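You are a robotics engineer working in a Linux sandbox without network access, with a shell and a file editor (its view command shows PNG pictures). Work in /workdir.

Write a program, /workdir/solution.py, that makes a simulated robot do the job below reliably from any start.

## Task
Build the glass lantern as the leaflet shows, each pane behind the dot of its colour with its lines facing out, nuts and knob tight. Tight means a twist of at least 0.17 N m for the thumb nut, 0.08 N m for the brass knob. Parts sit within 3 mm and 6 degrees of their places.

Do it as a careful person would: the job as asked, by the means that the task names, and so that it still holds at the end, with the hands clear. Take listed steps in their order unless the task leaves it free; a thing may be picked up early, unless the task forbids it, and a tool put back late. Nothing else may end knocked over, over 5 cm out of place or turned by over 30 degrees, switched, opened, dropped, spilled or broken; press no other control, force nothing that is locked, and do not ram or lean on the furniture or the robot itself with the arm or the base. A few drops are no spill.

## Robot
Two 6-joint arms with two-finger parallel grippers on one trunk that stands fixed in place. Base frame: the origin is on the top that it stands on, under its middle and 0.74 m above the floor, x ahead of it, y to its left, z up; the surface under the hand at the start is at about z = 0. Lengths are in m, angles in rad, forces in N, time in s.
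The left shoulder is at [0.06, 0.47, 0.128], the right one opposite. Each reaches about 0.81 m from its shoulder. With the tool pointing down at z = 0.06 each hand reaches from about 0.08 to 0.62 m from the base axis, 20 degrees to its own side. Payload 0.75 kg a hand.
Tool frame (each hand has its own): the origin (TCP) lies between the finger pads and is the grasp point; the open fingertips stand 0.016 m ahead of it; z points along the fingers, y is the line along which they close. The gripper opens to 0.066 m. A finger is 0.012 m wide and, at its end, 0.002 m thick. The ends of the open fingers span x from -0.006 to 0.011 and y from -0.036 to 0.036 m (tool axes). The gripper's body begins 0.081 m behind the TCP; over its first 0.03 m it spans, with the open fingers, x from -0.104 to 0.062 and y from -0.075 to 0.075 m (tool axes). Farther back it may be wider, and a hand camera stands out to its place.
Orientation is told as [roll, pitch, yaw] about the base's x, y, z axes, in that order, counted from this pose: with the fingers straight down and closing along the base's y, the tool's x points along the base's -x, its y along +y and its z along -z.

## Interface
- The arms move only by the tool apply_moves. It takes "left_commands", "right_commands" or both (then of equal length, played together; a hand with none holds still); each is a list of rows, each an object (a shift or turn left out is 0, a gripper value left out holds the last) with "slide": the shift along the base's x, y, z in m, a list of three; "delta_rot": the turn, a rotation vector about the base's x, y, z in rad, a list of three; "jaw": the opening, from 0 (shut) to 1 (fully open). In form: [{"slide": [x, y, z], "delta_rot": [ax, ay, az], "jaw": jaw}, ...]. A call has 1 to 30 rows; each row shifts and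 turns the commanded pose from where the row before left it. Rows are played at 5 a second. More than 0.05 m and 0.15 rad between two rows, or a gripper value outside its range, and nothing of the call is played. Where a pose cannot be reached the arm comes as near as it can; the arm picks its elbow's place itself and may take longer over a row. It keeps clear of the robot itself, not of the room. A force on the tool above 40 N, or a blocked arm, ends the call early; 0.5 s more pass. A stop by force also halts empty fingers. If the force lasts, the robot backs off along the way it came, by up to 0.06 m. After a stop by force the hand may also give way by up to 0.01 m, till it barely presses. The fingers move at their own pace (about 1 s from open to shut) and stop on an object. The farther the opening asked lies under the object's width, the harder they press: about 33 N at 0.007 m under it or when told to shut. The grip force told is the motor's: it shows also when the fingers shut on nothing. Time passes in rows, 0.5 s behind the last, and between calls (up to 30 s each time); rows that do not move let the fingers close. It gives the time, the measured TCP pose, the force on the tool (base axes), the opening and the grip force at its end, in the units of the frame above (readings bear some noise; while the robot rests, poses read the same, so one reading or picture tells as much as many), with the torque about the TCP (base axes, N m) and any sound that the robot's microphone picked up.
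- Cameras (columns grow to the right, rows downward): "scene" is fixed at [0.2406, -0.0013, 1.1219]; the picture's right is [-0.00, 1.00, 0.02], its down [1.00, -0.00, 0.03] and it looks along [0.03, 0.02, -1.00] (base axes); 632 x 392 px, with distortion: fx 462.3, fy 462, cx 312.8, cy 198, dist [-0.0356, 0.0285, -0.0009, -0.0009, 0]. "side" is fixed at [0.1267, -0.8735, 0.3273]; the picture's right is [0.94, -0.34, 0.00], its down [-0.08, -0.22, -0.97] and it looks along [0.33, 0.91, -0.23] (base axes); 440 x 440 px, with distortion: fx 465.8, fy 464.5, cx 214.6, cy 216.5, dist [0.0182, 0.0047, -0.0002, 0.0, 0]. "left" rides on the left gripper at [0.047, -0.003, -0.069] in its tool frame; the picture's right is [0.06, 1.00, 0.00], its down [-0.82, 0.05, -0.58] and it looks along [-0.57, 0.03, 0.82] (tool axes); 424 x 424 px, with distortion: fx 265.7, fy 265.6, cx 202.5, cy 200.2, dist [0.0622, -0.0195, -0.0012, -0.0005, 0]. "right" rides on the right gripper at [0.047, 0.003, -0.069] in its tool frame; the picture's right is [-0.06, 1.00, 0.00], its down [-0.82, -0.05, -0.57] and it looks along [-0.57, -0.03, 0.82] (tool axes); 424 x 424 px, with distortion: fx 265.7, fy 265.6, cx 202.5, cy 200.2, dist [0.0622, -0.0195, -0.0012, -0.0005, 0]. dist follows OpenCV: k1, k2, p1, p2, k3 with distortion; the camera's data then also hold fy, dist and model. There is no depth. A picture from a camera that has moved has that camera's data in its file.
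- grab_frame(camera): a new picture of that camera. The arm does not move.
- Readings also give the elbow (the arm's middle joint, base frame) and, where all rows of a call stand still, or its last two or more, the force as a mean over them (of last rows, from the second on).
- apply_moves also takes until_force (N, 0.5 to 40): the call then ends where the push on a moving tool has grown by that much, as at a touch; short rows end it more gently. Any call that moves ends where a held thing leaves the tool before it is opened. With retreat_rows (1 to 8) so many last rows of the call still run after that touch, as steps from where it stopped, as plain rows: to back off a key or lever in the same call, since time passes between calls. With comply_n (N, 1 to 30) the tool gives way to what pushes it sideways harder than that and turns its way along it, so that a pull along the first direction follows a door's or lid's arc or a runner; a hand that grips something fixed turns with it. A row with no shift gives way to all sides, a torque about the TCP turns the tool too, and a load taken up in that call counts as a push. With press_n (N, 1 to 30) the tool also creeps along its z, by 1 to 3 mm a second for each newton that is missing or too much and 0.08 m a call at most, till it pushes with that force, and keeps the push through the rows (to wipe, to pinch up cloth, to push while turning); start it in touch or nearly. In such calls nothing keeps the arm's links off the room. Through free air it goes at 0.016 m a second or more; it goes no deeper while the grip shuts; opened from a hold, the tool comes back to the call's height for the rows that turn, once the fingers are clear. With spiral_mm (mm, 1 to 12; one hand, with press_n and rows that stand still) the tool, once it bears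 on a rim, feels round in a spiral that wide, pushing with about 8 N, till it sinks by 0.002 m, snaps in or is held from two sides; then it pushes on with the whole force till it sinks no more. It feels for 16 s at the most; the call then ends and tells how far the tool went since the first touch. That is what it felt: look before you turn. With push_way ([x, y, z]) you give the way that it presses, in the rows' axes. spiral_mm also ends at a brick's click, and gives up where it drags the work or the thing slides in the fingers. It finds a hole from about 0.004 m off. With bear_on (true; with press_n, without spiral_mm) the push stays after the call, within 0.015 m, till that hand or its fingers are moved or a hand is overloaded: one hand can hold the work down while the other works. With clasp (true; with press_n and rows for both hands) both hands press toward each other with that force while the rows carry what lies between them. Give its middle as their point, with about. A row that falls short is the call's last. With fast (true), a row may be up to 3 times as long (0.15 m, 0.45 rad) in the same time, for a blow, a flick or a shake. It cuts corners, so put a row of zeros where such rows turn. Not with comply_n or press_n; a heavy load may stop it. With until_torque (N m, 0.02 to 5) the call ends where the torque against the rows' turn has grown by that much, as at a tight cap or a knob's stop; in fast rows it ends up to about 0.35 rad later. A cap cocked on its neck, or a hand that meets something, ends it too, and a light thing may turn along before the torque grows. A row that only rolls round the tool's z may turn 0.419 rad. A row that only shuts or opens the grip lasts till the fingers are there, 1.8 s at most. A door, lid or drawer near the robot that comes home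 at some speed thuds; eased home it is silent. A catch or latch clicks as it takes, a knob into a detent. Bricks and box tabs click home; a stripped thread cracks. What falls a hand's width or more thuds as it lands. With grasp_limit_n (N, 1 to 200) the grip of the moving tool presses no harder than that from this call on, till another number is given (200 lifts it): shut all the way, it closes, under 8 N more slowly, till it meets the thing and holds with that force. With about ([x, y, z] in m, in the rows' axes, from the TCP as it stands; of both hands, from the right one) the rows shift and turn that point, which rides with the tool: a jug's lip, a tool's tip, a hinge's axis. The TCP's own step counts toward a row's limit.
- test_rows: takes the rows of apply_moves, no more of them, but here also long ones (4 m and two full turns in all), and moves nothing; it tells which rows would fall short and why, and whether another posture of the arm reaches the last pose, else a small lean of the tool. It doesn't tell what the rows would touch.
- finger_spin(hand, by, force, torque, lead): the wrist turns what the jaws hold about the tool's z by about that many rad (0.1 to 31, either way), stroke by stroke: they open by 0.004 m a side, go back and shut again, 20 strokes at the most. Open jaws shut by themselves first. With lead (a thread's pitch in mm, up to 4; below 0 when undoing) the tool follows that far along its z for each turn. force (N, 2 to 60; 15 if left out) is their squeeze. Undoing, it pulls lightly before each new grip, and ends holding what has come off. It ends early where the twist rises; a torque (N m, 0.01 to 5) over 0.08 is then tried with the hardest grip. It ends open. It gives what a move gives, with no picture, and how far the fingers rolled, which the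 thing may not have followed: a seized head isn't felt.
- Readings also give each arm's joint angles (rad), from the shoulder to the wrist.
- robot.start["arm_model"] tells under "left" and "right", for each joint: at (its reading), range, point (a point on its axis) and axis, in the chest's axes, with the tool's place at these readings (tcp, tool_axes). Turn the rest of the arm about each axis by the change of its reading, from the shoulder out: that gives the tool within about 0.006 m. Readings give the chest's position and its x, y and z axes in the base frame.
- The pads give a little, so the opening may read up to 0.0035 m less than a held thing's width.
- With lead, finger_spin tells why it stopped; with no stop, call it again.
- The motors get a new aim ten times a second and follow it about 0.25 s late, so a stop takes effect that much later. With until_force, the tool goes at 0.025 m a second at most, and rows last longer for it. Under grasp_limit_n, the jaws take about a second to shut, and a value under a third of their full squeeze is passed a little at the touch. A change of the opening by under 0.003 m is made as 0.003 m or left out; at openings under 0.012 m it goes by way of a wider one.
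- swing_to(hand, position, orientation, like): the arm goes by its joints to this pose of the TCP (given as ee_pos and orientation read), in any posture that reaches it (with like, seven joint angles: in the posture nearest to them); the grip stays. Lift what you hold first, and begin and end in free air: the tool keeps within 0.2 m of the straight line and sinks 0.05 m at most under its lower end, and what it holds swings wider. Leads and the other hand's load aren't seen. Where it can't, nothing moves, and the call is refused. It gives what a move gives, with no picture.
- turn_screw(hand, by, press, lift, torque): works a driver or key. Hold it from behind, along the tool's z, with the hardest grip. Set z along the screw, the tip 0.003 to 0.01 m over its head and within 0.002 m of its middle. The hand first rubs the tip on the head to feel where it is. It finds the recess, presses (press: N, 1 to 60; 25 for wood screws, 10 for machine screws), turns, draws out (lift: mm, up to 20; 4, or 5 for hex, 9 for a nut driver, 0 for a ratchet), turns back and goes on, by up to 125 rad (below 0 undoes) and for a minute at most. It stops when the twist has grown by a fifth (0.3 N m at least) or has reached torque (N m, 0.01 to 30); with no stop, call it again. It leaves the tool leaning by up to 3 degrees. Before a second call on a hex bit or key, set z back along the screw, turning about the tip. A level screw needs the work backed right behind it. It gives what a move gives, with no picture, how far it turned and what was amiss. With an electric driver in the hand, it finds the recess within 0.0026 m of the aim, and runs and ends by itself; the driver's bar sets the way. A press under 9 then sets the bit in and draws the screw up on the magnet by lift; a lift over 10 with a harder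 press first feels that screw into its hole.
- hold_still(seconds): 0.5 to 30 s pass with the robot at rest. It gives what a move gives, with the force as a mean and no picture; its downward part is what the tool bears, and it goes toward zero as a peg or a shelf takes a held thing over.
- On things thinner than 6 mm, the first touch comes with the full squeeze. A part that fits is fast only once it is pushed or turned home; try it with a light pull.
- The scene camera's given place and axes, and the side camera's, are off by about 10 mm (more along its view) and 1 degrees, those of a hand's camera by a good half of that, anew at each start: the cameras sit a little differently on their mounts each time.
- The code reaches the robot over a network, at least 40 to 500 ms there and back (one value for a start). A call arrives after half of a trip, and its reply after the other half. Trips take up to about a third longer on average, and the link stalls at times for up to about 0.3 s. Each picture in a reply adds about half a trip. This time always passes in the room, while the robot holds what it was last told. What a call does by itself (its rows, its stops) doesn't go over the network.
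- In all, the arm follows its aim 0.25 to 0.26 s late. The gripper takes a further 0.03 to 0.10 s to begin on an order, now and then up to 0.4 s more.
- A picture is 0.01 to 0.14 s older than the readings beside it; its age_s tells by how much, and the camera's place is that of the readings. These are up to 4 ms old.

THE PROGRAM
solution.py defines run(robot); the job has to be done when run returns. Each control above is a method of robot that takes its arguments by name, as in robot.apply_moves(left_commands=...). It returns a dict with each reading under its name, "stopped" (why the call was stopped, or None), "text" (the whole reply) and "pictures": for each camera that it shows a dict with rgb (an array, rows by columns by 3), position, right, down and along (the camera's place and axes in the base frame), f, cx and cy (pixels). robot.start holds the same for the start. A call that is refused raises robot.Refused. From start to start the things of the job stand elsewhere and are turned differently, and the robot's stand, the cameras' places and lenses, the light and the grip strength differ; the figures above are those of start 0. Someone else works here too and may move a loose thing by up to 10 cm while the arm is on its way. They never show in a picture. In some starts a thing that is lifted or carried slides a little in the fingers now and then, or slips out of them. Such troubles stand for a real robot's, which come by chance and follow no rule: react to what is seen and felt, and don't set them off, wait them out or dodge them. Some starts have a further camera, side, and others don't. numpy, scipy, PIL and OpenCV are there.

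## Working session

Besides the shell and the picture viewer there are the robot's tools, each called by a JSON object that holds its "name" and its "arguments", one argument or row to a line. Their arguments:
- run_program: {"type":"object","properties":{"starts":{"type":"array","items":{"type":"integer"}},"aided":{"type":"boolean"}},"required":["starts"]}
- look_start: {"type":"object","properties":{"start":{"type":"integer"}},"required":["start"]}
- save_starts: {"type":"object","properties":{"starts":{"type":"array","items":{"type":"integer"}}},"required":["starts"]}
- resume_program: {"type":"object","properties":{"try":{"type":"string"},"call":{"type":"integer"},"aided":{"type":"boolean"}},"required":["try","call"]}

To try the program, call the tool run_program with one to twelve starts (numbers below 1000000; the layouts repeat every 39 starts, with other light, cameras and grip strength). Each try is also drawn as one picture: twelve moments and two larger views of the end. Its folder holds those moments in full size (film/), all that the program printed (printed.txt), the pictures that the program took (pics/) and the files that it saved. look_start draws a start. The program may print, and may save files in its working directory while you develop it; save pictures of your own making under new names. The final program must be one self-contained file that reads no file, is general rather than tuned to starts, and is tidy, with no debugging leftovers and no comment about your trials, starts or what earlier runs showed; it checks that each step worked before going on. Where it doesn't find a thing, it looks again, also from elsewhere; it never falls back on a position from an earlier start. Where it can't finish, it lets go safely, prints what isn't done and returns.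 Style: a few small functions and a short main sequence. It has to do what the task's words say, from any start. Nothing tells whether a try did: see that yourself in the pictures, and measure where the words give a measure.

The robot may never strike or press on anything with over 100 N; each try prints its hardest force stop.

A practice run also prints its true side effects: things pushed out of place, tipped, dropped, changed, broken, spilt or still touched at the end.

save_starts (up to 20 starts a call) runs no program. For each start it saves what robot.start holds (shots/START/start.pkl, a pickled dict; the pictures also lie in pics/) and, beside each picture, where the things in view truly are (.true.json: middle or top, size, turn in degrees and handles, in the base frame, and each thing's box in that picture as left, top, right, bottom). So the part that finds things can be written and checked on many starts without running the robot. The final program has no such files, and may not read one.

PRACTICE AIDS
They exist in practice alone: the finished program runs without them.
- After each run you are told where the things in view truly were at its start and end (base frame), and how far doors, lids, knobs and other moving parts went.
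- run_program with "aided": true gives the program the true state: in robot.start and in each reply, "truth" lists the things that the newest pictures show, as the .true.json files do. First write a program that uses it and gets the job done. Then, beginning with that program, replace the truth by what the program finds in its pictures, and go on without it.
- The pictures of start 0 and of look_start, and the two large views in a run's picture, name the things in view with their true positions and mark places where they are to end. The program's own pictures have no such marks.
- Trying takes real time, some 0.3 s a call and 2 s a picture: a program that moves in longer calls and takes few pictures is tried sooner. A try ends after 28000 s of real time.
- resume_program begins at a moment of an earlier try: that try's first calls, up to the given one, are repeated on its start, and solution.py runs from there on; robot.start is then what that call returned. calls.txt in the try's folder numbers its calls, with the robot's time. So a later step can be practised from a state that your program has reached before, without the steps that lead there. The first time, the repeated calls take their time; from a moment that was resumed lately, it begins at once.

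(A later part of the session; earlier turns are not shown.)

```bash
cd /workdir && cat src/c_vision.py src/d_shapes.py src/e_calibrate.py
```

```text
# ---------------------------------------------------------------- pictures

def camera_pose(picture):
    axes = np.array([picture["right"], picture["down"], picture["along"]]).T
    return pose(picture["position"], Rotation.from_matrix(axes).as_matrix())


def sample(image, uv):
    uv = uv.astype(np.float32)
    return cv2.remap(image, uv[..., 0], uv[..., 1], cv2.INTER_CUBIC, borderMode=cv2.BORDER_REPLICATE)


def grain_of(image, faint):
    """How clearly an edge runs through each pixel, as a vector at twice the angle of its normal."""
    smooth = np.log(cv2.GaussianBlur(image.clip(0), (0, 0), 0.7) + 40)
    gx, gy = (cv2.Sobel(smooth, cv2.CV_32F, *order) for order in ((1, 0), (0, 1)))
    xx, yy, xy = (cv2.transform(a * b, np.ones((1, 3))) for a, b in ((gx, gx), (gy, gy), (gx, gy)))
    return np.dstack([xx - yy, 2 * xy]) / (xx + yy + faint)[..., None]


def tint_of(rgb):
    """Red over green, green over blue, and brightness, as logarithms."""
    return np.log(rgb.clip(0) + 12) @ np.array([[1, 0, 0], [-1, 1, 1], [0, -1, 0]], np.float32)


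class View:
    """A picture with its lens, its camera's pose and the bodies that may hide what is behind them."""

    def __init__(self, picture):
        self.image = picture["rgb"].astype(np.float32)
        self.focal = np.array([picture["f"], picture.get("fy", picture["f"])])
        self.centre = np.array([picture["cx"], picture["cy"]])
        self.distortion = np.array(picture.get("dist", np.zeros(5)), float)
        self.pose = camera_pose(picture)
        self.blinds = []

    def project(self, points):
        p = carry(inv(self.pose), points)
        x, y = np.moveaxis(p[..., :2] / np.maximum(p[..., 2:], 1e-3), -1, 0).clip(-3, 3)
        k1, k2, p1, p2, k3 = self.distortion
        r = np.minimum(x * x + y * y, 2)
        bulge = 1 + r * (k1 + r * (k2 + r * k3))
        return self.centre + self.focal * np.stack([x * bulge + 2 * p1 * x * y + p2 * (r + 2 * x * x),
                                                    y * bulge + 2 * p2 * x * y + p1 * (r + 2 * y * y)], -1)

    def rays(self, uv):
        flat = cv2.undistortPoints(((uv - self.centre) / self.focal).reshape(-1, 1, 2), np.eye(3), self.distortion)
        return np.c_[flat.reshape(-1, 2), np.ones(len(flat))] @ self.pose[:3, :3].T

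    def grain(self):
        return cv2.GaussianBlur(grain_of(self.image, 0.1), (0, 0), 1.2)

    def unhidden(self):
        """A mask of the pixels that the blinds leave free."""
        height, width = self.image.shape[:2]
        uv = np.stack(np.meshgrid(np.arange(2.0, width, 4), np.arange(2.0, height, 4)), -1)
        free = self.shows(self.pose[:3, 3] + self.rays(uv)).reshape(uv.shape[:2]).astype(np.float32)
        return cv2.resize(cv2.erode(free, np.ones((3, 3))), (width, height))

    def frames(self, uv):
        return ((uv > 3) & (uv < np.array(self.image.shape[1::-1]) - 4)).all(-1)

    def shows(self, points, others=()):
        seen = self.frames(self.project(points))
        for solid in self.blinds + list(others):
            seen[seen] = ~solid.hides(points[seen], self.pose[:3, 3], 0.0015 if solid in self.blinds else 0.0005)
        return seen


# An outline is an array with a row for each point on an edge: the point, the edge's direction, a direction
# across it, and whether the picture gets brighter (1) or darker (-1) that way, or may do either (0).

def circle(radius, height, count, change=0, at=np.zeros(3)):
    angles = (np.arange(count) + 0.5) * 2 * np.pi / count
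    out = heading(angles)
    return np.c_[at + radius * out + height * Z, heading(angles + np.pi / 2), out, np.full(count, change)]


def segment(a, b, across, count, change=0):
    a, b = np.array(a, float), np.array(b, float)
    share = (np.arange(count)[:, None] + 0.5) / count
    return np.c_[a + share * (b - a), np.tile(np.r_[(b - a) / norm(b - a), across, change], (count, 1))]


def flanks(profile, eye, count, change=0, at=np.zeros(3)):
    """The silhouette of a body of revolution."""
    lines, eye = [np.zeros((0, 10))], eye - at
    for (r0, z0), (r1, z1) in zip(profile, profile[1:]):
        cosine = (r0 + (r1 - r0) * (eye[2] - z0) / (z1 - z0 + 1e-9)) / (norm(eye[:2]) + 1e-9)
        for side in (1, -1) if abs(cosine) < 1 else ():
            out = heading(bearing(eye) + side * np.arccos(cosine))
            lines.append(segment(at + r0 * out + z0 * Z, at + r1 * out + z1 * Z, out, count, change))
    return np.vstack(lines)


def outline_in(view, shape, T, others=()):
    """What a view shows of a shape's outline at a pose: points, pixels, normals and brightness changes."""
    eye = carry(inv(T), view.pose[:3, 3])
    outline = shape.outline(eye)
    for solid in () if shape.clear else shape.solids:
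        outline = outline[~solid.hides(outline[:, :3], eye, -0.0002)]
    outline = outline[view.shows(carry(T, outline[:, :3]), others)]
    points = carry(T, outline[:, :3])
    uv = view.project(points)
    along, across = (view.project(points + 1e-4 * outline[:, i:i + 3] @ T[:3, :3].T) - uv for i in (3, 6))
    normal = along[:, ::-1] * [1, -1] / (norm(along, axis=1, keepdims=True) + 1e-12)
    return points, uv, normal * np.where((normal * across).sum(1) < 0, -1, 1)[:, None], outline[:, 9]


def nearest_edges(view, uv, normal, change, span):
    """For each pixel, how far along its normal the likeliest edge lies, and how clear that edge is."""
    steps = np.arange(-span - 1, span + 1.01, 0.5)
    line = uv[:, None] + steps[:, None] * normal[:, None]
    profile = sum(sample(view.image, line + side * normal[:, None, ::-1] * [1, -1]) for side in (-1, 0, 1)) / 3
    slope = profile[:, 2:] - profile[:, :-2]
    strength = norm(slope, axis=2) * (change[:, None] * slope.sum(2) >= 0)
    strength *= 100 / (profile[:, 1:-1].max(2).clip(0) + 40)
    before, peak, after, steps = strength[:, :-2], strength[:, 1:-1], strength[:, 2:], steps[2:-2]
    score = np.minimum(peak, 25) * ((peak >= before) & (peak > after)) * np.exp(-(steps / span) ** 2)
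    best = np.arange(len(uv)), score.argmax(1)
    bend = np.minimum(before[best] - 2 * peak[best] + after[best], -1e-6)
    clarity = np.clip((peak[best] - 3) / 12, 0, 1) * (score[best] > 0)
    return (steps[best[1]] + 0.25 * (before[best] - after[best]) / bend) * (clarity > 0), clarity


def fit(views, shape, T, freedom, frame=None, spans=(8, 5, 3, 2, 2), others=()):
    """Shifts and turns a pose till the shape's outline lies on the edges in the views.

    The freedom is the expected error along and about the frame's axes. Gives the new pose, the share of the
    outline that found an edge, and the information matrix."""
    frame = T if frame is None else frame
    local, prior, x = inv(frame) @ T, np.diag(1 / np.array(freedom) ** 2), np.zeros(6)
    for span in spans:
        moved, rows = frame @ motion(x), []
        for view in views:
            points, uv, normal, change = outline_in(view, shape, moved @ local, others)
            if len(points):
                pull = np.stack([((view.project(points + 1e-5 * axis) - uv) * normal).sum(1) / 1e-5
                                 for axis in moved[:3, :3].T], 1)
                rows.append(np.c_[pull, np.cross(carry(inv(moved), points), pull),
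                                  np.stack(nearest_edges(view, uv, normal, change, span), 1)])
        if sum(map(len, rows)) < 10:
            return T, 0.0, prior
        rows = np.vstack(rows)
        J, offset, clarity, dx = rows[:, :6], rows[:, 6], rows[:, 7], np.zeros(6)
        for _ in range(4):
            weight = 2 * clarity / (1 + (3 * (offset - J @ dx) / span) ** 2) ** 2
            information = J.T @ (J * weight[:, None]) + prior
            dx = np.linalg.solve(information, J.T @ (weight * offset) - prior @ x)
        x += dx
    return frame @ motion(x) @ local, np.mean((np.abs(offset - J @ dx) < 1) * np.sqrt(clarity)), information


def scan(views, shape, T, reach, others=(), count=4):
    """The shifts of a pose, up to the reach along each axis, that put most of the outline on edges."""
    step = min(3 * norm(view.pose[:3, 3] - carry(T, shape.solids[0].middle)) / view.focal[0] for view in views)
    axes = [np.linspace(-r, r, 1 + 2 * min(int(r / step + 0.5), 16)) * (r > step / 2) for r in reach]
    shifts = np.stack(np.meshgrid(*axes, indexing="ij"), -1)
    score = np.zeros(shifts.shape[:3])
    for view in views:
        points, _, normal, _ = outline_in(view, shape, T, others)
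        for point, (nx, ny) in list(zip(points, normal))[::1 + len(points) // 150]:
            u, v = np.moveaxis(view.project(point + shifts).round().astype(int), -1, 0)
            grain = view.grain[v.clip(0, len(view.grain) - 1), u.clip(0, view.grain.shape[1] - 1)]
            score += grain @ [nx * nx - ny * ny, 2 * nx * ny]
    peaks = score == ndimage.maximum_filter(score, 3)
    return [pose(shift) @ T for shift in shifts[peaks][np.argsort(-score[peaks])[:count]]]


# ---------------------------------------------------------------- the parts

COLOURS = ["red", "orange", "yellow", "green", "blue", "purple"]
BASE_RADIUS, BASE_TOP, RAIL_TOP = 0.0954, 0.02, 0.0246
POST_HEIGHT, PANE_HEIGHT, RING_HEIGHT = 0.106, 0.1, 0.008
RING_RADIUS, RING_BORE, ROD_CIRCLE = 0.088, 0.03, 0.072
PANE_CIRCLE = ROD_CIRCLE * np.cos(SIXTH / 2)
RODS = [ROD_CIRCLE * heading((k + 0.5) * SIXTH) for k in range(6)]
ROD_TOPS = [0.131, 0.143] * 3


class Shape:
    def __init__(self, outline, *solids, clear=False):
        self.outline, self.solids, self.clear = outline, solids, clear


def rim(radius, near, far, eye, count, change=0):
    """A circle that lies at one height on the eye's side, and at another beyond."""
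    line = circle(radius, far, count, change)
    line[line[:, 6:9] @ eye > radius, 2] = near
    return line


def base_outline(eye):
    lines = [rim(BASE_RADIUS, 0.0017, BASE_TOP - 0.0033, eye, 90, 1)]
    for k in range(6):
        out, along = heading(k * SIXTH), heading(k * SIXTH + np.pi / 2)
        lines.append(circle(0.0096, BASE_TOP + 0.0003, 14, -1, 0.08 * out))
        for side in (1, -1):
            middle = (PANE_CIRCLE + side * 0.002) * out + RAIL_TOP * Z
            lines.append(segment(middle - 0.026 * along, middle + 0.026 * along, side * out, 8, -1))
    return np.vstack(lines)


def post_outline(eye):
    """The grooves open a sixth of a turn to either side of the post's x axis."""
    skin = np.vstack([circle(0.012, POST_HEIGHT, 40), circle(0.012, 0, 24),
                      flanks([(0.012, 0), (0.012, POST_HEIGHT)], eye, 20)])
    lines, top = [circle(0.0034, POST_HEIGHT, 14, 1)], POST_HEIGHT * Z
    for angle in (SIXTH, -SIXTH):
        out, along = heading(angle), heading(angle + np.pi / 2)
        skin = skin[skin[:, 6:9] @ out < 0.95]
        lines.append(segment(0.006 * out - 0.003 * along + top, 0.006 * out + 0.003 * along + top, out, 6))
        for wall in (0.0035 * along, -0.0035 * along):
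            lines.append(segment(0.0067 * out + wall + top, 0.011 * out + wall + top, -wall / norm(wall), 6))
            lines.append(segment(0.0115 * out + wall, 0.0115 * out + wall + top, -wall / norm(wall), 6))
    return np.vstack(lines + [skin])


def pane_outline(eye):
    """The lined face looks along the pane's y axis."""
    lines, top = [], PANE_HEIGHT * Z
    for side in (1, -1):
        face, end = side * 0.003 * Y, side * 0.029 * X
        for level in (0 * Z, top):
            lines.append(segment(level + face - 0.028 * X, level + face + 0.028 * X, side * Y, 16))
            lines.append(segment(level + end - 0.002 * Y, level + end + 0.002 * Y, side * X, 4))
        lines += [segment(end + edge, end + edge + top, side * X, 12) for edge in (face, -face)]
    return np.vstack(lines)


def ring_outline(eye):
    lines = [rim(RING_RADIUS, 0.0006, RING_HEIGHT - 0.0006, eye, 160), rim(RING_BORE, RING_HEIGHT, 0, eye, 60)]
    return np.vstack(lines + [circle(0.0036, RING_HEIGHT, 16, 1, rod) for rod in RODS])


def cup_outline(eye):
    foot = circle(0.0242, 0, 36)
    return np.vstack([foot[foot[:, 6:9] @ eye > 0.025], circle(0.025, 0.032, 36), circle(0.0219, 0.032, 36),
                      circle(0.022, 0.0055, 36), flanks([(0.0242, 0), (0.025, 0.032)], eye, 8)])


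def turned_shape(profiles, circles):
    """A shape from convex (radius, height) profiles and its sharp rims as (radius, height)."""
    rims = [circle(r, z, 12 + int(r * 900)) for r, z in circles]
    return Shape(lambda eye: np.vstack(rims + [flanks(profile, eye, 8) for profile in profiles]),
                 *[lathe(profile, sides=16) for profile in profiles])


SHAPES = {
    "base": Shape(base_outline, lathe([(BASE_RADIUS, 0), (BASE_RADIUS, BASE_TOP - 0.0033)], sides=24),
                  *[lathe([(0.003, BASE_TOP), (0.003, top)], rod, 6) for rod, top in zip(RODS, ROD_TOPS)]),
    "cup": Shape(cup_outline, lathe([(0.0242, 0), (0.025, 0.032)], sides=16), clear=True),
    "candle": turned_shape([[(0.02, 0), (0.02, 0.0485)]], [(0.02, 0), (0.02, 0.0485)]),
    "post": Shape(post_outline, lathe([(0.012, 0), (0.012, POST_HEIGHT)])),
    "pane": Shape(pane_outline, box((-0.029, 0.029), (-0.003, 0.003), (0, PANE_HEIGHT))),
    "ring": Shape(ring_outline, lathe([(RING_RADIUS, 0), (RING_RADIUS, RING_HEIGHT)], sides=36), clear=True),
    "nut": turned_shape([[(0.0125, 0), (0.0125, 0.012)]], [(0.0125, 0), (0.0125, 0.012), (0.003, 0.012)]),
    "cap": turned_shape([[(0.034, 0.006), (0.034, 0.0075)], [(0.0213, 0), (0.0213, 0.0267)],
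                         [(0.026, 0.0267), (0.003, 0.0376)], [(0.003, 0.0376), (0.003, 0.0445)]],
                        [(0.034, 0.0075), (0.026, 0.0267)]),
    "knob": turned_shape([[(0.0085, 0), (0.0085, 0.0105)], [(0.0125, 0.0105), (0.0125, 0.023), (0.001, 0.0295)]],
                         [(0.0085, 0), (0.0125, 0.0105), (0.0125, 0.023)]),
}


class Part:
    def __init__(self, kind, T, colour=None):
        self.kind, self.pose, self.colour = kind, T, colour
        self.seated = kind == "base"

    @property
    def radius(self):
        return norm(self.shape.solids[0].points[:, :2], axis=1).max()

    @property
    def shape(self):
        return SHAPES[self.kind]

    @property
    def solids(self):
        return [solid.at(self.pose) for solid in self.shape.solids]


def solids_of(parts):
    return [solid for part in parts for solid in part.solids]


# ---------------------------------------------------------------- looking and calibrating

Sighting = collections.namedtuple("Sighting", "view seen weight place")


def hand_view(arm, picture):
    """The view of a hand's camera, at its true pose."""
    view = View(picture)
    view.told, view.reading = view.pose, arm.reading
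    arm.q = arm.joints(view.told @ inv(arm.bracket))
    arm.carry_along()
    view.pose = arm.tcp @ arm.mount
    view.blinds = fingers(arm.tcp, arm.opening)
    return view


def snap(arm):
    return hand_view(arm, arm.robot.grab_frame(camera=arm.side)["pictures"][arm.side])


def viewpoint(arm, target, azimuth, lean, distance):
    """A tool pose whose camera has the target in the clear part of its picture."""
    axes = tool_axes(azimuth, lean)
    eye = target - distance * axes @ [-np.sin(0.35), 0, np.cos(0.35)]
    return arm.within_reach(pose(eye - axes @ arm.mount[:3, 3], axes), target)


def match_readings(arm):
    """Finds the camera's bracket and the steady shift between the readings and the places told with pictures."""
    views = [sighting.view for sighting in arm.sightings]
    terms = np.vstack([np.c_[view.reading[:3, :3], np.eye(3)] for view in views] + [0.1 * np.eye(6)[3:]])
    sums = np.concatenate([(view.told - view.reading)[:3, 3] for view in views] + [np.zeros(3)])
    place, arm.shift = np.linalg.lstsq(terms, sums, rcond=None)[0].reshape(2, 3)
    axes = Rotation.from_matrix([(inv(view.reading) @ view.told)[:3, :3] for view in views]).mean()
    arm.bracket = pose(place, axes.as_matrix())


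def calibrate(arms, places):
    """Solves for the joint offsets, the cameras' mounts and the places where the base has stood."""
    starts = [upright(T[:3, 3] * [1, 1, 0], bearing(T[:3, 0])) for T in places]
    spread = np.r_[np.tile([0.03] * 6 + [0.005] * 3 + [0.01] * 3, 2), np.tile([0.05, 0.05, 0.2], len(places))]
    joints = [[arm.joints(sighting.view.told @ inv(arm.bracket)) for sighting in arm.sightings] for arm in arms]

    def unpack(x):
        return x[:24].reshape(2, 2, 6), [T @ upright([a, b, 0], c) for T, (a, b, c) in zip(starts, x[24:].reshape(-1, 3))]

    def misfit(x):
        errors, poses = unpack(x)
        return np.concatenate([x / spread] + [
            weight @ six_of(inv(arm.forward(q + offsets) @ arm.bracket @ motion(shift) @ seen) @ poses[place])
            for arm, (offsets, shift), angles in zip(arms, errors, joints)
            for q, (_, seen, weight, place) in zip(angles, arm.sightings)])

    errors, places[:] = unpack(least_squares(misfit, 0 * spread, x_scale=spread, loss="soft_l1", f_scale=2).x)
    for arm, (offsets, shift) in zip(arms, errors):
        arm.offsets, arm.mount = offsets, arm.bracket @ motion(shift)


def record_sighting(arm, view, T, information, place):
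    floor = np.diag([2e-4] * 3 + [5e-4] * 3) ** 2
    weight = np.linalg.cholesky(inv(inv(information) + floor)).T
    arm.sightings.append(Sighting(view, inv(view.pose) @ T, weight, place))
    match_readings(arm)
```

```bash
cd /workdir && cat src/f_bench.py src/g_find.py
```

```text
# ---------------------------------------------------------------- the bench

CELL = 0.002
CELLS = np.dstack(np.meshgrid(np.arange(-0.03, 0.82, CELL), np.arange(-0.64, 0.64, CELL), [0.0], indexing="ij"))
LOW_THINGS = Solid([(x, y, z) for x in (-0.1, 0.9) for y in (-0.9, 0.9) for z in (0, 0.05)])


class Bench:
    """The arms, and all that is known to stand on the table."""

    def __init__(self, robot):
        self.arms = [Arm(robot, "left"), Arm(robot, "right")]
        self.base = Part("base", pose())
        self.parts, self.places, self.dots = [], [], []
        self.stands = [lathe([(0.046, 0), (0.046, 0.05)]), lathe([(0.022, 0), (0.022, 0.6)])]
        self.stands += [lathe([(0.105, 0), (0.105, 0.1)], arm.shoulder * [1, 1, 0]) for arm in self.arms]
        self.walls = []
        self.clutter = np.ones(CELLS.shape[:2])
        self.surveys = 0
        self.watcher = None

    @property
    def fixtures(self):
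        return self.stands + self.walls

    def obstacles(self, *without):
        return self.fixtures + solids_of(part for part in self.parts if part not in without)

    def loose(self, kind):
        return [part for part in self.parts if part.kind == kind and not part.seated]

    def seated(self, kind):
        return [part for part in self.parts if part.kind == kind and part.seated]

    def from_clutter(self, points):
        """How far points on the table are from the holders and from things that are no part of the job."""
        cells = np.moveaxis((points - CELLS[0, 0])[..., :2] / CELL, -1, 0)
        return ndimage.map_coordinates(self.clutter, cells, order=1, mode="nearest")

    def room(self, points, *without):
        """How far points on the table are from anything at all."""
        distances = [solid.distance(points + Z * 0.007) for solid in self.obstacles(*without)]
        return np.min(distances + [self.from_clutter(points)], axis=0)

    def shift_lantern(self, change):
        for part in self.parts:
            if part.seated:
                part.pose = change @ part.pose


def load_of(arm, T, opening):
    """The hand and what it holds, at a pose."""
    held = [solid.at(T @ arm.grip) for solid in arm.held.shape.solids] if arm.held else []
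    return hand(T, opening) + held


def park_pose(arm):
    return pose(arm.shoulder * [1, 1.17, 0] + [0.19, 0, 0.28], tool_axes(0.0))


def route(bench, arm, goal):
    """Corners of a way to the goal that rises, crosses over everything and comes down."""
    obstacles, start, ways = bench.obstacles(arm.held) + [LOW_THINGS], arm.tcp, []
    for pull, height in itertools.product((0, 0.25, 0.5), (0.1, 0.15, 0.19, 0.23, 0.27, 0.31)):
        corners = [arm.within_reach(lifted(T, max(0, height - T[2, 3]))) for T in (start, goal)]
        if pull:
            middle = arm.line(*corners)
            middle = middle[len(middle) // 2]
            corners.insert(1, pose(pull * (park_pose(arm) - middle)[:3, 3] * [1, 1, 0]) @ middle)
        path = [T for pair in zip(corners, corners[1:]) for T in arm.line(*pair)]
        room = 0.03
        for T in path:
            room = gap(load_of(arm, T, OPEN), obstacles, room) if arm.reaches(T) else -1
            if room < 0:
                break
        ways.append((room, corners))
        if room > 0.022:
            break
    room, corners = max(ways, key=lambda way: round(way[0] / 0.003))
    if room < 0:
        raise Trouble("no free way for the %s arm" % arm.side)
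    return corners + [goal] * int(corners[-1][2, 3] > goal[2, 3] + 0.001)


def park(bench, arm):
    if apart(arm.tcp, park_pose(arm)) > 0.05:
        arm.go(*route(bench, arm, park_pose(arm)), opening=None if arm.held else OPEN)


def travel(bench, arm, goal, **options):
    for other in bench.arms:
        if other is not arm:
            park(bench, other)
    arm.go(*route(bench, arm, goal), **options)


# ---------------------------------------------------------------- finding things

Look = collections.namedtuple("Look", "count levels top radius tint share")
LOOKS = {
    "base": Look(1, [0], 0.017, BASE_RADIUS, (-0.12, -0.2, -0.8), 0.6),
    "ring": Look(1, [0.016], RING_HEIGHT, RING_RADIUS, (0.15, -0.05, -0.8), 0.4),
    "post": Look(6, [0.014], POST_HEIGHT, 0.012, (0.19, -0.03, -1.15), 0.62),
    "pane": Look(6, [0.012], PANE_HEIGHT, 0.003, None, 0.47),
    "cap": Look(1, [0], 0.0075, 0.034, (0.55, 0.3, -0.6), 0.55),
    "candle": Look(1, [0], 0.0485, 0.02, (-0.13, -0.19, 0.2), 0.5),
    "cup": Look(1, [0], 0.032, 0.0235, (-0.06, -0.09, -0.14), 0.33),
    "nut": Look(3, [0, 0.014], 0.012, 0.0125, (0.05, 0.4, -0.15), 0.55),
    "knob": Look(1, [0], 0.02, 0.0125, (0.09, 0.45, -0.35), 0.55),
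}
HUES = {"red": -0.1, "orange": 0.95, "yellow": 1.55, "green": 2.2, "blue": -2.05, "purple": -1.2}
LEAFLET = (0.19, 0.42, 0.21)


def wood_tint(view):
    """The tint of the table top in a view: that of the brighter half of what it shows at table level."""
    cells = CELLS[20:260:4, 20:-20:4].reshape(-1, 3)
    uv = view.project(cells[view.shows(cells)])
    if len(uv) < 20:
        uv = np.argwhere(view.unhidden[::8, ::8] > 0.9)[:, ::-1] * 8
    tints = tint_of(sample(view.image, uv[None])[0])
    return np.median(tints[tints[:, 2] >= np.median(tints[:, 2])], axis=0)


class Survey:
    """Views from above, laid over each other on level planes: what is at a plane's height comes out sharp."""

    def __init__(self, views):
        self.views, self.layers = views, {}
        for view in views:
            view.wood = wood_tint(view)

    def from_above(self, height):
        """For each view: its picture on the plane, and how well it sees each cell."""
        cells = cv2.resize(CELLS, None, fx=0.2, fy=0.2, interpolation=cv2.INTER_AREA) + height * Z
        for view in self.views:
            ray = view.pose[:3, 3] - cells
            weight = 0.09 * ray[..., 2] ** 4 / norm(ray, axis=2) ** 6
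            maps = cv2.resize(np.dstack([view.project(cells), weight]).astype(np.float32), CELLS.shape[1::-1])
            yield view, sample(view.image, maps), maps[..., 2] * sample(view.unhidden, maps).clip(0, 1)

    def layer(self, height):
        """The mean grain and the mean tint, against the wood's, on a plane."""
        if height not in self.layers:
            total, weights = 0, 0.02
            for view, image, weight in self.from_above(height):
                total = total + np.dstack([grain_of(image, 0.3), tint_of(image) - view.wood]) * weight[..., None]
                weights = weights + weight
            self.layers[height] = np.split(total / weights[..., None], [2], axis=2)
        return self.layers[height]

    def covered(self):
        """The cells where the views agree that something other than the bare table is seen."""
        odd, weights = 0, 0.002
        for view, image, weight in self.from_above(0.004):
            red, green, bright = np.moveaxis(cv2.GaussianBlur(tint_of(image) - view.wood, (0, 0), 1), -1, 0)
            odd = odd + weight * ((abs(red - 0.25 * green) > 0.06) | (abs(green - 0.1) > 0.27) | (bright < -0.8))
            weights = weights + weight
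        return odd > 0.6 * weights

    def nearest(self, point, count):
        """The views that show a point best."""
        views = [view for view in self.views if view.shows(point[None])[0]]
        return sorted(views, key=lambda view: norm((view.pose[:3, 3] - point) * [1.5, 1.5, 1]))[:count]

    def tints(self, points):
        """The tints of some neighbouring points in each of the nearest views."""
        views = [view for view in self.nearest(points.mean(0), 9) if view.shows(points).all()][:5]
        return np.array([tint_of(sample(view.image, view.project(points)[None])[0]) - view.wood for view in views]
                        or [0 * points])


def votes(grain, outline, yaws=(0,)):
    """For each cell, how much of a level outline lies on edges when its origin is there, and at which yaw."""
    size, maps = int(norm(outline[:, :2], axis=1).max() / CELL) + 2, []
    for yaw in yaws:
        kernels = np.zeros((2, 2 * size + 1, 2 * size + 1), np.float32)
        points, normals = (outline[:, i:i + 3] @ rot(Z * yaw).T for i in (0, 6))
        for (x, y, _), (nx, ny, _) in zip((points / CELL).round().astype(int) + size, normals):
            kernels[:, x, y] += np.array([ny * ny - nx * nx, 2 * nx * ny]) / len(outline)
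        maps.append(sum(cv2.filter2D(grain[..., i].copy(), -1, kernels[i], borderType=cv2.BORDER_CONSTANT) for i in (0, 1)))
    return np.max(maps, axis=0), np.array(yaws)[np.argmax(maps, axis=0)]


def disc_mean(image, radius):
    disc = cv2.getStructuringElement(cv2.MORPH_ELLIPSE, (2 * int(radius / CELL) + 1,) * 2).astype(np.float32)
    return cv2.filter2D(image, -1, disc / disc.sum())


def peaks(score, count):
    spots = np.argwhere(score == ndimage.maximum_filter(score, 17))
    return [tuple(spot) for spot in spots[np.argsort(-score[tuple(spots.T)])[:count]]]


def proposals(survey, kind, count):
    """Likely poses of a kind of part, the likeliest first, each with its score."""
    look, found = LOOKS[kind], []
    for level in look.levels:
        grain, tint = survey.layer(level + look.top)
        if kind == "pane":
            top = np.vstack([segment(side * Y - 0.028 * X, side * Y + 0.028 * X, Y, 28) for side in (0.003, -0.003)])
            score, yaw = votes(grain, top, np.arange(0, np.pi, np.pi / 30))
            score += 0.4 * norm(disc_mean(tint, 0.002)[..., :2], axis=2).clip(0, 0.7)
        else:
            score, yaw = votes(grain, circle(look.radius, 0, 120))
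            score -= norm((disc_mean(tint, 0.8 * look.radius) - look.tint) * [1, 0.7, 0.4], axis=2)
        found += [(score[spot], upright(CELLS[spot] + level * Z, yaw[spot])) for spot in peaks(score, count)]
    return sorted(found, key=lambda pair: -pair[0])[:count]


def has_hole(survey, T, top):
    """Whether the middle of a brass part's top is much darker than the rest of it."""
    spots = np.vstack([circle(r, top, 8)[:, :3] for r in (0.0007, 0.002, 0.0035, 0.007)])
    brightness = survey.tints(carry(T, spots))[..., 2]
    return np.median(np.median(brightness[:, 24:], axis=1) - brightness[:, :24].min(1)) > 0.55


def is_clear(survey, T, top):
    """Whether the wood's own colour shows through a part."""
    red, _, bright = np.median(survey.tints(carry(T, circle(0.014, top, 12)[:, :3])), axis=(0, 1))
    return -0.2 < red < 0.06 and bright > -0.6


def examine(survey, kind, T):
    """Fits a part to the nearest views; gives its pose and the share of its outline that they show."""
    look, shape, turns = LOOKS[kind], SHAPES[kind], HANDLING[kind].turns
    views = survey.nearest(carry(T, look.top * Z), 4)
    if not views:
        return T, 0
    yaws = {"post": np.arange(12) * np.pi / 6, "ring": np.arange(20) * SIXTH / 20}.get(kind, [0])
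    freedom = [0.003, 0.003, 0.002, FIXED, FIXED, 0.2 if turns else FIXED]
    T = max((fit(views, shape, T @ upright(0 * Z, yaw), freedom, spans=(4, 3, 2)) for yaw in yaws), key=lambda x: x[1])[0]
    if kind in ("nut", "knob") and has_hole(survey, T, look.top) != (kind == "nut"):
        return T, 0
    if kind == "cup" and not is_clear(survey, T, look.top):
        return T, 0
    return T, np.mean([fit([view], shape, T, [0.0015] * 3 + [FIXED] * 3, spans=(3, 2, 2))[1] for view in views])


def find_parts(bench, survey, kind, count):
    """Up to so many parts of a kind that stand where nothing else is known to be."""
    look, found = LOOKS[kind], []
    for score, T in proposals(survey, kind, 3 * look.count + 6):
        top = carry(T, look.top * Z)
        if score > -0.05 and all(solid.distance(top) > 0.004 for solid in bench.obstacles()):
            if apart(T, bench.base.pose) > BASE_RADIUS:
                T, share = examine(survey, kind, T)
                found += [(share + score / 2, T)] if share > look.share else []
    parts = []
    for _, T in sorted(found, key=lambda pair: -pair[0]):
        if all(apart(T, part.pose) > 0.02 for part in parts):
            parts.append(Part(kind, T))
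    return parts[:count]


def name_colours(tints, names):
    """Gives each of the tints another of the names, by its hue."""
    misfit = [[abs(wrap(bearing(tint) - HUES[name])) ** 2 for name in names] for tint in tints]
    return [names[index] for index in linear_sum_assignment(misfit)[1]]


def lines_on(survey, T, others):
    """How clearly thin upright lines show near the top of the face that looks along a pane's y axis."""
    points = carry(T, np.dstack(np.meshgrid(np.arange(-0.023, 0.0231, 0.001), [0.003], np.arange(0.08, 0.094, 0.002), indexing="ij")).reshape(47, 3, -1).transpose(0, 2, 1))
    seen = []
    for view in survey.views:
        eye = carry(inv(T), view.pose[:3, 3]) - 0.087 * Z
        if eye[1] > 0.25 * norm(eye) and view.shows(points[::4].reshape(-1, 3), others).all():
            profile = np.log(sample(view.image, view.project(points)).clip(0) + 20).mean((1, 2))
            ridges = np.abs(profile - ndimage.median_filter(profile, 11, mode="nearest"))
            seen.append((eye[1] ** 0.5 / norm(eye) ** 1.5, np.sort(ridges)[-5:].mean()))
    return np.mean([ridge for _, ridge in sorted(seen)[-3:]]) if seen else np.nan


def read_panes(survey, panes, names):
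    """Names the panes' colours, and turns each pose so that its y axis leaves the lined face."""
    tops = segment([-0.02, 0, PANE_HEIGHT], [0.02, 0, PANE_HEIGHT], Y, 9)[:, :3]
    tints = [np.median(survey.tints(carry(pane.pose, tops)), axis=(0, 1)) for pane in panes]
    half_turn, leads = upright(0 * Z, np.pi), []
    for pane, colour in zip(panes, name_colours(tints, names)):
        others = solids_of(other for other in panes if other is not pane)
        front, back = (lines_on(survey, T, others) + 0.01 for T in (pane.pose, pane.pose @ half_turn))
        pane.colour = colour
        leads.append(np.nan_to_num(np.log(front / back)).clip(-1, 1) * pane.pose[:3, 1])
    for pane, lead in zip(panes, leads):
        if (lead + 0.7 * np.mean(leads, axis=0)) @ pane.pose[:3, 1] < 0:
            pane.pose = pane.pose @ half_turn


def read_dots(survey, base):
    spot = circle(0.003, BASE_TOP, 6)[:, :3]
    tints = [np.median(survey.tints(carry(base.pose, spot + 0.08 * heading(k * SIXTH))), axis=(0, 1)) for k in range(6)]
    return name_colours(tints, COLOURS)


def rod_lengths(survey, base):
    """For each rod, how clearly it goes on above the height of the short ones."""
    scores = np.zeros(6)
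    for view, k in itertools.product(survey.views, range(6)):
        stretch = Shape(lambda eye: flanks([(0.003, 0.134), (0.003, 0.141)], eye, 4, at=RODS[k]))
        _, uv, normal, _ = outline_in(view, stretch, base.pose)
        for (u, v), (nx, ny) in zip(uv.round().astype(int), normal):
            scores[k] += view.grain[v, u] @ [nx * nx - ny * ny, 2 * nx * ny]
    return scores


def find_wall(survey):
    """The wall behind the table: the last long straight edge across it."""
    edge = np.vstack([segment(0.25 * side * Y, 0.52 * side * Y, X, 100) for side in (1, -1)])
    score, yaw = (values[:, len(CELLS[0]) // 2] for values in votes(survey.layer(0)[0], edge, np.arange(-4, 5) * 0.007))
    row = np.argmax(score * (CELLS[:, 0, 0] > 0.62))
    return box((0, 0.1), (-1, 1), (0, 0.7)).at(upright(CELLS[row, 0, 0] * X, yaw[row]))


def find_leaflet(survey):
    """The leaflet's stand, a tent whose foot is a rectangle of white card."""
    depth, width, height = LEAFLET
    grain, tint = survey.layer(0)
    foot = np.vstack([segment(-width / 2 * Y, width / 2 * Y, X, 200)] + [
        segment(side * Y, side * Y + depth * X, Y, 80) for side in (width / 2, -width / 2)])
    score, yaw = votes(grain, foot, np.arange(-0.3, 0.301, 0.015))
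    card = cv2.boxFilter((tint[..., 1] < -0.15) * (tint[..., 2] > -0.6) * 1.0, -1, (int(width / CELL), 40), anchor=(-1, 0))
    spot = peaks(score + 0.5 * card, 1)[0]
    tent = Solid([(x, y, z) for x, z in ((0, 0), (depth, 0), (0.65 * depth, height)) for y in (-width / 2, width / 2)])
    return tent.at(upright(CELLS[spot], yaw[spot]))


def find_clutter(bench, survey):
    """For each cell, the distance to whatever else covers the table: holders, and things that are no part of the job."""
    mask = survey.covered()
    for solid in bench.fixtures + solids_of(part for part in bench.parts if part.pose[2, 3] < 0.006):
        mask[mask] = solid.distance(CELLS[mask] + solid.points[:, 2].min() * Z + 0.001 * Z) > 0.01
    return CELL * ndimage.distance_transform_edt(~ndimage.binary_opening(mask, np.ones((7, 7))))


def survey_poses(arm, round_):
    """Where a hand goes to look over its half of the table; each round looks from somewhat other places."""
    inward = -np.sign(arm.shoulder[1])
    fan = np.array([76, 50, 24, -2]) - 9 * (round_ % 2)
    stations = [(0.42, 0, a) for a in fan] + [(0.2, 0, a) for a in fan[::-1]] + [(0.47, 2.5, a) for a in fan]
    stations += [(0.29, 2.7, a) for a in fan[-1] + np.array([-8, 27, 62])]
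    height, swing = 0.29 - 0.01 * (round_ % 2), -0.35 * (round_ % 3)
    return [arm.within_reach(pose(arm.shoulder * [1, 1, 0] + radius * heading(inward * np.radians(angle)) + height * Z,
                                  tool_axes(inward * (np.radians(angle) + turn + swing))))
            for radius, turn, angle in stations]


def take_stock(bench):
    """Looks over the whole table, and finds anew every part that is not yet in its place."""
    views = []
    for arm in bench.arms:
        for T in survey_poses(arm, bench.surveys):
            if arm.reaches(T) and gap(hand(T, OPEN), bench.fixtures) > 0.02:
                travel(bench, arm, T, opening=OPEN)
                views.append(snap(arm))
    bench.surveys += 1
    read_table(bench, Survey(views))


def read_table(bench, survey):
    bench.walls = [find_wall(survey), find_leaflet(survey)]
    bench.parts = [part for part in bench.parts if part.seated]
    for kind, look in LOOKS.items():
        if len(bench.seated(kind)) < look.count:
            bench.parts += find_parts(bench, survey, kind, look.count - len(bench.seated(kind)))
    if bench.loose("pane"):
        taken = [pane.colour for pane in bench.seated("pane")]
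        read_panes(survey, bench.loose("pane"), [colour for colour in COLOURS if colour not in taken])
    bench.clutter = find_clutter(bench, survey)
```

```bash
cd /workdir && cat src/h_handle.py src/i_base.py
```

```text
# ---------------------------------------------------------------- taking and setting down

Handling = collections.namedtuple("Handling", "width spare height depth force turns play")
HANDLING = {
    "cup": Handling(0.05, 0.006, 0.028, 0.013, 20, 0, 0.001),
    "candle": Handling(0.04, 0.012, 0.044, 0.01, 20, 0, 0.001),
    "post": Handling(0.024, 0.014, 0.1, 0, 26, 1, 0.0008),
    "pane": Handling(0.006, 0.012, 0.091, 0, 26, 1, 0.0005),
    "ring": Handling(0.058, 0.008, 0.014, 0, 33, 6, 0.0008),
    "nut": Handling(0.025, 0.014, 0.008, 0.011, 20, 0, 0.0008),
    "cap": Handling(0.052, 0.014, 0.027, 0.005, 26, 0, 0.0008),
    "knob": Handling(0.025, 0.014, 0.017, 0.007, 20, 0, 0.0008),
}
Plan = collections.namedtuple("Plan", "cost arm part hold seat")
FIXED = 1e-5


def hold_of(kind, azimuth, lean=0.0):
    """The tool's pose in the frame of a part that it grips across the middle."""
    handling = HANDLING[kind]
    return pose(handling.height * Z, tool_axes(azimuth, tipping(azimuth, lean))) @ pose(-handling.depth * Z)


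def holds(kind, straight):
    """The holds by which a part can be taken, each with how awkward it is."""
    if kind == "ring":
        middle = (RING_RADIUS + RING_BORE) / 2
        return [(0, pose(middle * heading(k * SIXTH)) @ hold_of(kind, k * SIXTH + side * np.pi / 2))
                for k in range(6) for side in (1, -1)]
    azimuths, drops = ((0, np.pi), (0, 0.006, 0.012)) if kind == "pane" else (np.arange(24) * np.pi / 12, (0,))
    leans, dread = (0,) if straight else np.arange(-4, 5) * 0.12, 1 if HANDLING[kind].turns else 2
    return [(dread * abs(lean) + 2 * max(0, lean - 0.24), lifted(hold_of(kind, azimuth, lean), -drop))
            for azimuth, lean, drop in itertools.product(azimuths, leans, drops)]


def strain(arm, T, rise, slack=0.02):
    """How hard it is for an arm to bring its tool down to a pose from above, where it may fall short by the slack."""
    top = lifted(T, rise)
    excess = norm(arm.wrist(top)) - WRIST_REACH
    if excess > slack or not arm.reaches(T) or not arm.reaches(arm.within_reach(top)):
        return np.inf
    twist = np.abs(arm.joints(T)[[3, 5]] - arm.offsets[[3, 5]])
    return 20 * max(0, excess + 0.012) + 0.02 * twist.sum() + 2 * max(0, twist[1] - 2.6)


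def crowding(bench, part, T, opening):
    """How near the hand comes to other things at a pose."""
    room = gap(hand(T, opening), bench.obstacles(part), 0.015)
    tips = carry(T, np.outer([1, -1], (opening / 2 + 0.003) * Y) + 0.016 * Z)
    on_table = tips[0, 2] < 0.012
    return np.inf if room < 0.001 else 40 * (0.015 - room + on_table * max(0, 0.015 - bench.from_clutter(tips).min()))


def remembered(function):
    """Keeps the results of a function of an arm and a pose."""
    known = {}

    def wrapper(arm, T):
        key = arm, (T.round(4) + 0.0).tobytes()
        return known[key] if key in known else known.setdefault(key, function(arm, T))
    return wrapper


def plan(bench, part, seat, rise, straight=False):
    """The easiest way for one arm to take a part and to set it on a seat, in any of its equal turns."""
    handling, options, best = HANDLING[part.kind], [], Plan(np.inf, *[None] * 4)
    turns = handling.turns or 24
    seats = [seat @ upright(0 * Z, k * 2 * np.pi / turns) for k in range(turns)]
    strain_there = remembered(lambda arm, T: strain(arm, T, rise, 0.002 if straight else 0.03))
    crowding_here = remembered(lambda _, T: crowding(bench, part, T, min(OPEN, handling.width + 0.022)))
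    crowding_there = remembered(lambda _, T: crowding(bench, part, T, handling.width + handling.spare))
    for arm, (awkward, hold) in itertools.product(bench.arms, holds(part.kind, straight)):
        cost = awkward + strain(arm, part.pose @ hold, 0.03)
        if cost < np.inf:
            options += [Plan(cost + strain_there(arm, seat @ hold), arm, part, hold, seat) for seat in seats]
    for way in sorted(options, key=lambda option: option.cost):
        if way.cost >= best.cost:
            break
        cost = way.cost + crowding_here(None, part.pose @ way.hold) + crowding_there(None, way.seat @ way.hold)
        if cost < best.cost:
            best = way._replace(cost=cost)
    return best


def refit(bench, view, part, freedom, frame=None, reach=(0, 0, 0), starts=()):
    """The pose that fits the view best, of those near the part's own and within reach of the starts."""
    others = solids_of(other for other in bench.parts if other is not part)
    best = fit([view], part.shape, part.pose, freedom, frame, (5, 3, 2, 2), others)[:2]
    if best[1] < 0.85:
        for T in [T for start in starts for T in scan([view], part.shape, start, reach, others, 3)]:
            T, share, _ = fit([view], part.shape, T, freedom, frame, (5, 3, 2, 2), others)
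            if share > best[1] + 0.08:
                best = T, share - 0.04
    return best


def see_standing(bench, view, part, reach=0.004):
    """Corrects the pose of a part that stands upright; gives the share of its outline that was found."""
    freedom = [0.003] * 3 + [FIXED, FIXED, 0.1 if HANDLING[part.kind].turns else FIXED]
    upward = min(reach, 0.006 + np.ptp(LOOKS[part.kind].levels))
    part.pose, share = refit(bench, view, part, freedom, None, [reach, reach, upward], [part.pose])
    return share


def see_held(bench, view, arm, error=0.001):
    """Corrects the pose of the part in the fingers; gives the share of its outline that was found."""
    part, tcp = arm.held, arm.tcp
    turn = 25 * error if part.kind in ("post", "ring") else 3 * error if part.kind == "pane" else FIXED
    frame = pose(tcp[:3, 3], part.pose[:3, :3] @ rot(Z * bearing(arm.grip[1, :3])))
    starts = [turned_about(part.pose, tcp[:3, 3], angle * tcp[:3, 1]) for angle in (0, -0.06, 0.06)]
    freedom = [error / 2, error, error, 15 * error, 6 * error, turn]
    part.pose, share = refit(bench, view, part, freedom, frame, [0.003, 0.003, 0.008], starts)
    arm.grip = inv(tcp) @ part.pose
    return share


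def see_lantern(bench, view, reach=0.0):
    """Corrects the pose of all that is built, by the top ring if that is on and else by the base."""
    part = (bench.seated("ring") or [bench.base])[0]
    T, share = refit(bench, view, part, [0.002, 0.002, 0.001, FIXED, FIXED, 0.01], None, [reach] * 3, [part.pose] * (reach > 0))
    bench.shift_lantern(T @ inv(part.pose))
    return share


def close_in(bench, arm, part, hold, heights):
    """Brings the open fingers round a standing part, looking at each of the heights, and shuts them."""
    handling = HANDLING[part.kind]
    for height in heights:
        arm.go(arm.within_reach(lifted(part.pose @ hold, height)), stride=0.01, learn=0.5)
        see_standing(bench, snap(arm), part)
        if norm((part.pose @ hold - arm.tcp)[:3, 3]) < 0.002:
            break
    arm.jaws(0, handling.force)
    if abs(arm.opening - handling.width + 0.0015) > 0.004:
        raise Trouble("the fingers missed the " + part.kind)
    arm.held, arm.grip = part, inv(arm.tcp) @ part.pose
    arm.grip[1, 3] = inv(hold)[1, 3]


def rise(arm, height):
    start = arm.tcp
    arm.go(*[arm.within_reach(lifted(start, share * height)) for share in (0.5, 1)], stride=0.012)


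def take(bench, way):
    """Grips a part, lifts it clear and measures how it sits in the fingers."""
    arm, part = way.arm, way.part
    opening = min(OPEN, HANDLING[part.kind].width + 0.022)
    travel(bench, arm, arm.within_reach(lifted(part.pose @ way.hold, 0.05)), opening=opening)
    if see_standing(bench, snap(arm), part, 0.015) < LOOKS[part.kind].share:
        raise Trouble("the %s is no longer where it was seen" % part.kind)
    close_in(bench, arm, part, way.hold, (0.022, 0, 0, 0))
    rise(arm, 0.06)
    see_held(bench, snap(arm), arm, 0.002)


def carrying(arm, seat, height, entry):
    """The tool pose that has the held part over its seat, tipped about the mouth of its guide if out of reach."""
    return arm.within_reach(lifted(seat, height) @ inv(arm.grip), carry(seat, entry * Z))


def offset_of(part, seat):
    """Where a part's origin is in the frame of its seat, and how far it is turned."""
    local = inv(seat) @ part.pose
    turns = HANDLING[part.kind].turns
    return local[:3, 3], wrap(bearing(local[:3, 0]), 2 * np.pi / turns) if turns else 0.0


def sink(arm, depth, stride=0.002):
    """Lowers the tool from where it is, with no sideways correction."""
    start = arm.tcp
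    steps = np.linspace(0, depth, 2 + int(abs(depth) / stride))[1:]
    arm.follow([lifted(start, -step) for step in steps], learn=0)


def let_go(arm):
    handling = HANDLING[arm.held.kind]
    arm.held = None
    arm.jaws(handling.width + handling.spare)


def set_down(bench, arm, seat):
    """Stands the held part on the table."""
    part = arm.held
    travel(bench, arm, carrying(arm, seat, 0.05, 0))
    see_held(bench, snap(arm), arm)
    arm.go(carrying(arm, seat, 0.008, 0), stride=0.01)
    sink(arm, offset_of(part, seat)[0][2] + 0.006)
    let_go(arm)
    rise(arm, 0.045)
    part.pose = upright(part.pose[:3, 3], bearing(part.pose[:3, 0]))
    if see_standing(bench, snap(arm), part) < LOOKS[part.kind].share:
        raise Trouble("the %s did not stay where it was set down" % part.kind)


def free_spots(bench, part, cost_of):
    """Places on the table with room for a part, the best first."""
    spots = CELLS[70:320:8, 90:-90:8].reshape(-1, 3)
    room = bench.room(spots, part) - part.radius
    cost = cost_of(spots) + 10 * (0.05 - room).clip(0) + 0.3 * norm(spots - part.pose[:3, 3], axis=1)
    return [pose(spots[index]) for index in np.argsort(cost) if room[index] > 0.015]


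def shift_part(bench, part, cost_of, suits=lambda spot: True):
    """Moves a part to a free place on the table."""
    for spot in free_spots(bench, part, cost_of)[:40:2]:
        way = plan(bench, part, spot, 0.03)
        if way.arm and suits(spot):
            take(bench, way)
            return set_down(bench, way.arm, way.seat)
    raise Trouble("there is no place to move the %s to" % part.kind)


# ---------------------------------------------------------------- the base: finding it, and bringing it within reach

STUDIES = [(0, 0, 0.3, 0.3), (0, 0, 0.6, 0.36), (1.4, 0, 0.3, 0.28), (-1.4, 0, 0.3, 0.28), (0, 0, 0, 0.25),
           (2.6, 0, 0.6, 0.28), (0.7, 1.2, 0.45, 0.27), (-0.7, -1.2, 0.45, 0.27)]
BASE_REACH = {"left": 0.535, "right": 0.465}
PULL_HEIGHT = 0.068


def spot_base(view, guess):
    """The base's pose as one view tells it, the share of its outline that was found and the information matrix."""
    freedom = [0.02] * 3 + [0.1] * 3
    best = fit([view], SHAPES["base"], guess, freedom)
    if best[1] < 0.85:
        for (_, T), turn in itertools.product(proposals(Survey([view]), "base", 3), np.arange(-3, 3) * SIXTH / 6):
            start = upright(T[:3, 3], bearing(guess[:3, 0]) + turn)
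            best = max(best, fit([view], SHAPES["base"], start, freedom, spans=(14, 8, 5, 3, 2, 2)), key=lambda x: x[1])
    T, share, information = best
    return T, share * (len(outline_in(view, SHAPES["base"], T)[0]) > 110), information


def study_pose(arm, base, azimuth, towards, lean, distance):
    target = carry(base.pose, BASE_TOP * Z)
    radial = arm.radial(target)
    T = viewpoint(arm, target, radial + azimuth, tipping(radial + towards, lean), distance)
    return arm.within_reach(lifted(T, max(0, 0.175 - T[2, 3])))


def find_base(bench):
    """Looks for the base from one place after another."""
    for arm in bench.arms:
        stations = [study_pose(arm, bench.base, *STUDIES[0])] * (bench.base in bench.parts)
        for T in stations + [survey_poses(arm, bench.surveys)[index] for index in (0, 7, 1, 8, 9, 6, 2)]:
            travel(bench, arm, T, opening=OPEN)
            T, share, _ = spot_base(snap(arm), bench.base.pose)
            if share > LOOKS["base"].share:
                bench.parts += [bench.base] * (bench.base not in bench.parts)
                return bench.shift_lantern(upright(T[:3, 3] * [1, 1, 0], bearing(T[:3, 0])) @ inv(bench.base.pose))
    raise Trouble("the base is nowhere to be seen")


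def study_base(bench):
    """Calibrates both arms on the base, and reads which rods are long and which dot is where."""
    base, views = bench.base, []
    bench.places.append(base.pose)
    for arm, study in itertools.product(bench.arms, STUDIES):
        T = study_pose(arm, base, *study)
        if arm.reaches(T) and gap(hand(T, OPEN), bench.fixtures) > 0.015:
            travel(bench, arm, T, opening=OPEN)
            view = snap(arm)
            T, share, information = spot_base(view, base.pose)
            if share > LOOKS["base"].share:
                if apart(T, base.pose) > (0.025 if len(arm.sightings) > 2 else 0.07):
                    raise Trouble("the base has moved")
                record_sighting(arm, view, T, information, len(bench.places) - 1)
                calibrate(bench.arms, bench.places)
                base.pose = bench.places[-1]
                views.append((arm, view))
    if min(sum(owner is arm for owner, _ in views) for arm in bench.arms) < 4:
        raise Trouble("the base was not seen well enough")
    for arm, view in views:
        view.pose = arm.forward(arm.joints(view.told @ inv(arm.bracket)) + arm.offsets) @ arm.mount
        view.blinds = fingers(view.pose @ inv(arm.mount), OPEN)
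    survey = Survey([view for _, view in views])
    if rod_lengths(survey, base) @ np.sign(np.array(ROD_TOPS) - np.mean(ROD_TOPS)) < 0:
        base.pose = base.pose @ upright(0 * Z, SIXTH)
    bench.dots = read_dots(survey, base)


def overreach(bench, spots):
    """How much farther from the shoulders the base would stand at these spots than is good for building on it."""
    return sum((norm((spots - arm.shoulder)[..., :2], axis=-1) - BASE_REACH[arm.side]).clip(0) for arm in bench.arms)


def lane_for(bench):
    """Points along the best way for the base, to a place where both arms reach all over it."""
    start = bench.base.pose[:3, 3] * [1, 1, 0]
    movable = [part for part in bench.parts if part.pose[2, 3] < 0.006]
    ends = CELLS[95:155:2, 285:335].reshape(-1, 1, 1, 3)
    share = np.linspace(0, 1, 21)[:, None]
    bends = np.linspace(-0.04, 0.04, 5)[:, None, None] * Y * np.minimum(1, norm(ends - start, axis=-1, keepdims=True) / 0.15)
    lanes = start + share * (ends - start) + bends * np.sin(np.pi * share)
    room = bench.room(lanes, *movable) - BASE_RADIUS
    squeeze = 0.3 * (0.015 - room).clip(0) + 3 * (0.004 - room).clip(0)
    pole = (0.18 - norm(ends[:, 0], axis=-1)).clip(0)
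    cost = (overreach(bench, ends[:, 0]) + (squeeze - squeeze[..., :1]).max(-1) + pole
            + 0.05 * norm(np.diff(lanes, axis=2), axis=-1).sum(-1))
    return lanes[np.unravel_index(np.argmin(cost), cost.shape)]


def clear_lane(bench, lane):
    """Moves the loose parts that stand in the base's way aside."""
    def from_lane(spots):
        return norm(spots[..., None, :2] - lane[:, :2], axis=-1).min(-1) - BASE_RADIUS

    for part in bench.parts:
        near = from_lane(part.pose[:3, 3])
        behind = near > apart(part.pose, bench.base.pose) - BASE_RADIUS - 0.002
        if not part.seated and part.pose[2, 3] < 0.006 and near < part.radius + 0.02 and not behind:
            owner = min(bench.arms, key=lambda arm: apart(pose(arm.shoulder), part.pose))
            shift_part(bench, part, lambda spots: 20 * (part.radius + 0.06 - from_lane(spots)).clip(0)
                       + 5 * (norm((spots - owner.shoulder)[:, :2], axis=1) - 0.53).clip(0))


def pull_base(bench, shift):
    """Slides the base over the table by the rod that leads the way, gripped low so that nothing tips."""
    base, options = bench.base, []
    for arm, rod, side, skew in itertools.product(bench.arms, RODS, (1, -1), (0, -0.25, 0.25)):
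        astray = abs(wrap(bearing(base.pose[:3, :3] @ rod) - bearing(shift)))
        T = pose(carry(base.pose, rod + PULL_HEIGHT * Z), tool_axes(bearing(shift) + side * np.pi / 2 + skew))
        if astray < SIXTH:
            cost = sum(strain(arm, G, 0.1) for G in (T, pose(shift) @ T)) + crowding(bench, base, pose(shift) @ T, 0.026)
            options.append((cost + 2 * astray + abs(skew) + crowding(bench, None, T, 0.026), arm, inv(base.pose) @ T))
    cost, arm, hold = min(options, key=lambda option: option[0])
    if cost == np.inf:
        raise Trouble("no hand can get at the base's rods")
    travel(bench, arm, arm.within_reach(lifted(base.pose @ hold, 0.11), carry(base.pose @ hold, 0.075 * -Z)), opening=0.026)
    for height in (0.075, 0.035, 0):
        if see_lantern(bench, snap(arm), 0.008) < 0.5:
            raise Trouble("the base is no longer where it was seen")
        arm.go(arm.within_reach(lifted(base.pose @ hold, height)), stride=0.012, learn=0.5)
    arm.jaws(0, 33)
    start, bias = arm.tcp, arm.bias
    for share in (0.4, 1):
        arm.go(pose(share * shift) @ start, stride=0.008, learn=0.8)
    arm.bias = bias
    arm.follow([arm.tcp], learn=0)
    bench.shift_lantern(pose((arm.tcp - start)[:3, 3] * [1, 1, 0]))
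    arm.jaws(0.03)
    rise(arm, 0.11)


def place_base(bench):
    """Step one: the base stands where both arms reach it, and both are calibrated on it there."""
    find_base(bench)
    study_base(bench)
    take_stock(bench)
    for pulls in range(7):
        lane = lane_for(bench)
        if norm(lane[-1] - lane[0]) < 0.012 or overreach(bench, lane[0]) < overreach(bench, lane[-1]) + 0.005:
            break
        clear_lane(bench, lane)
        ahead = lane[norm(lane - lane[0], axis=1) < 0.08][-1]
        pull_base(bench, ahead - lane[0])
        find_base(bench)
    if pulls:
        study_base(bench)
        take_stock(bench)
```

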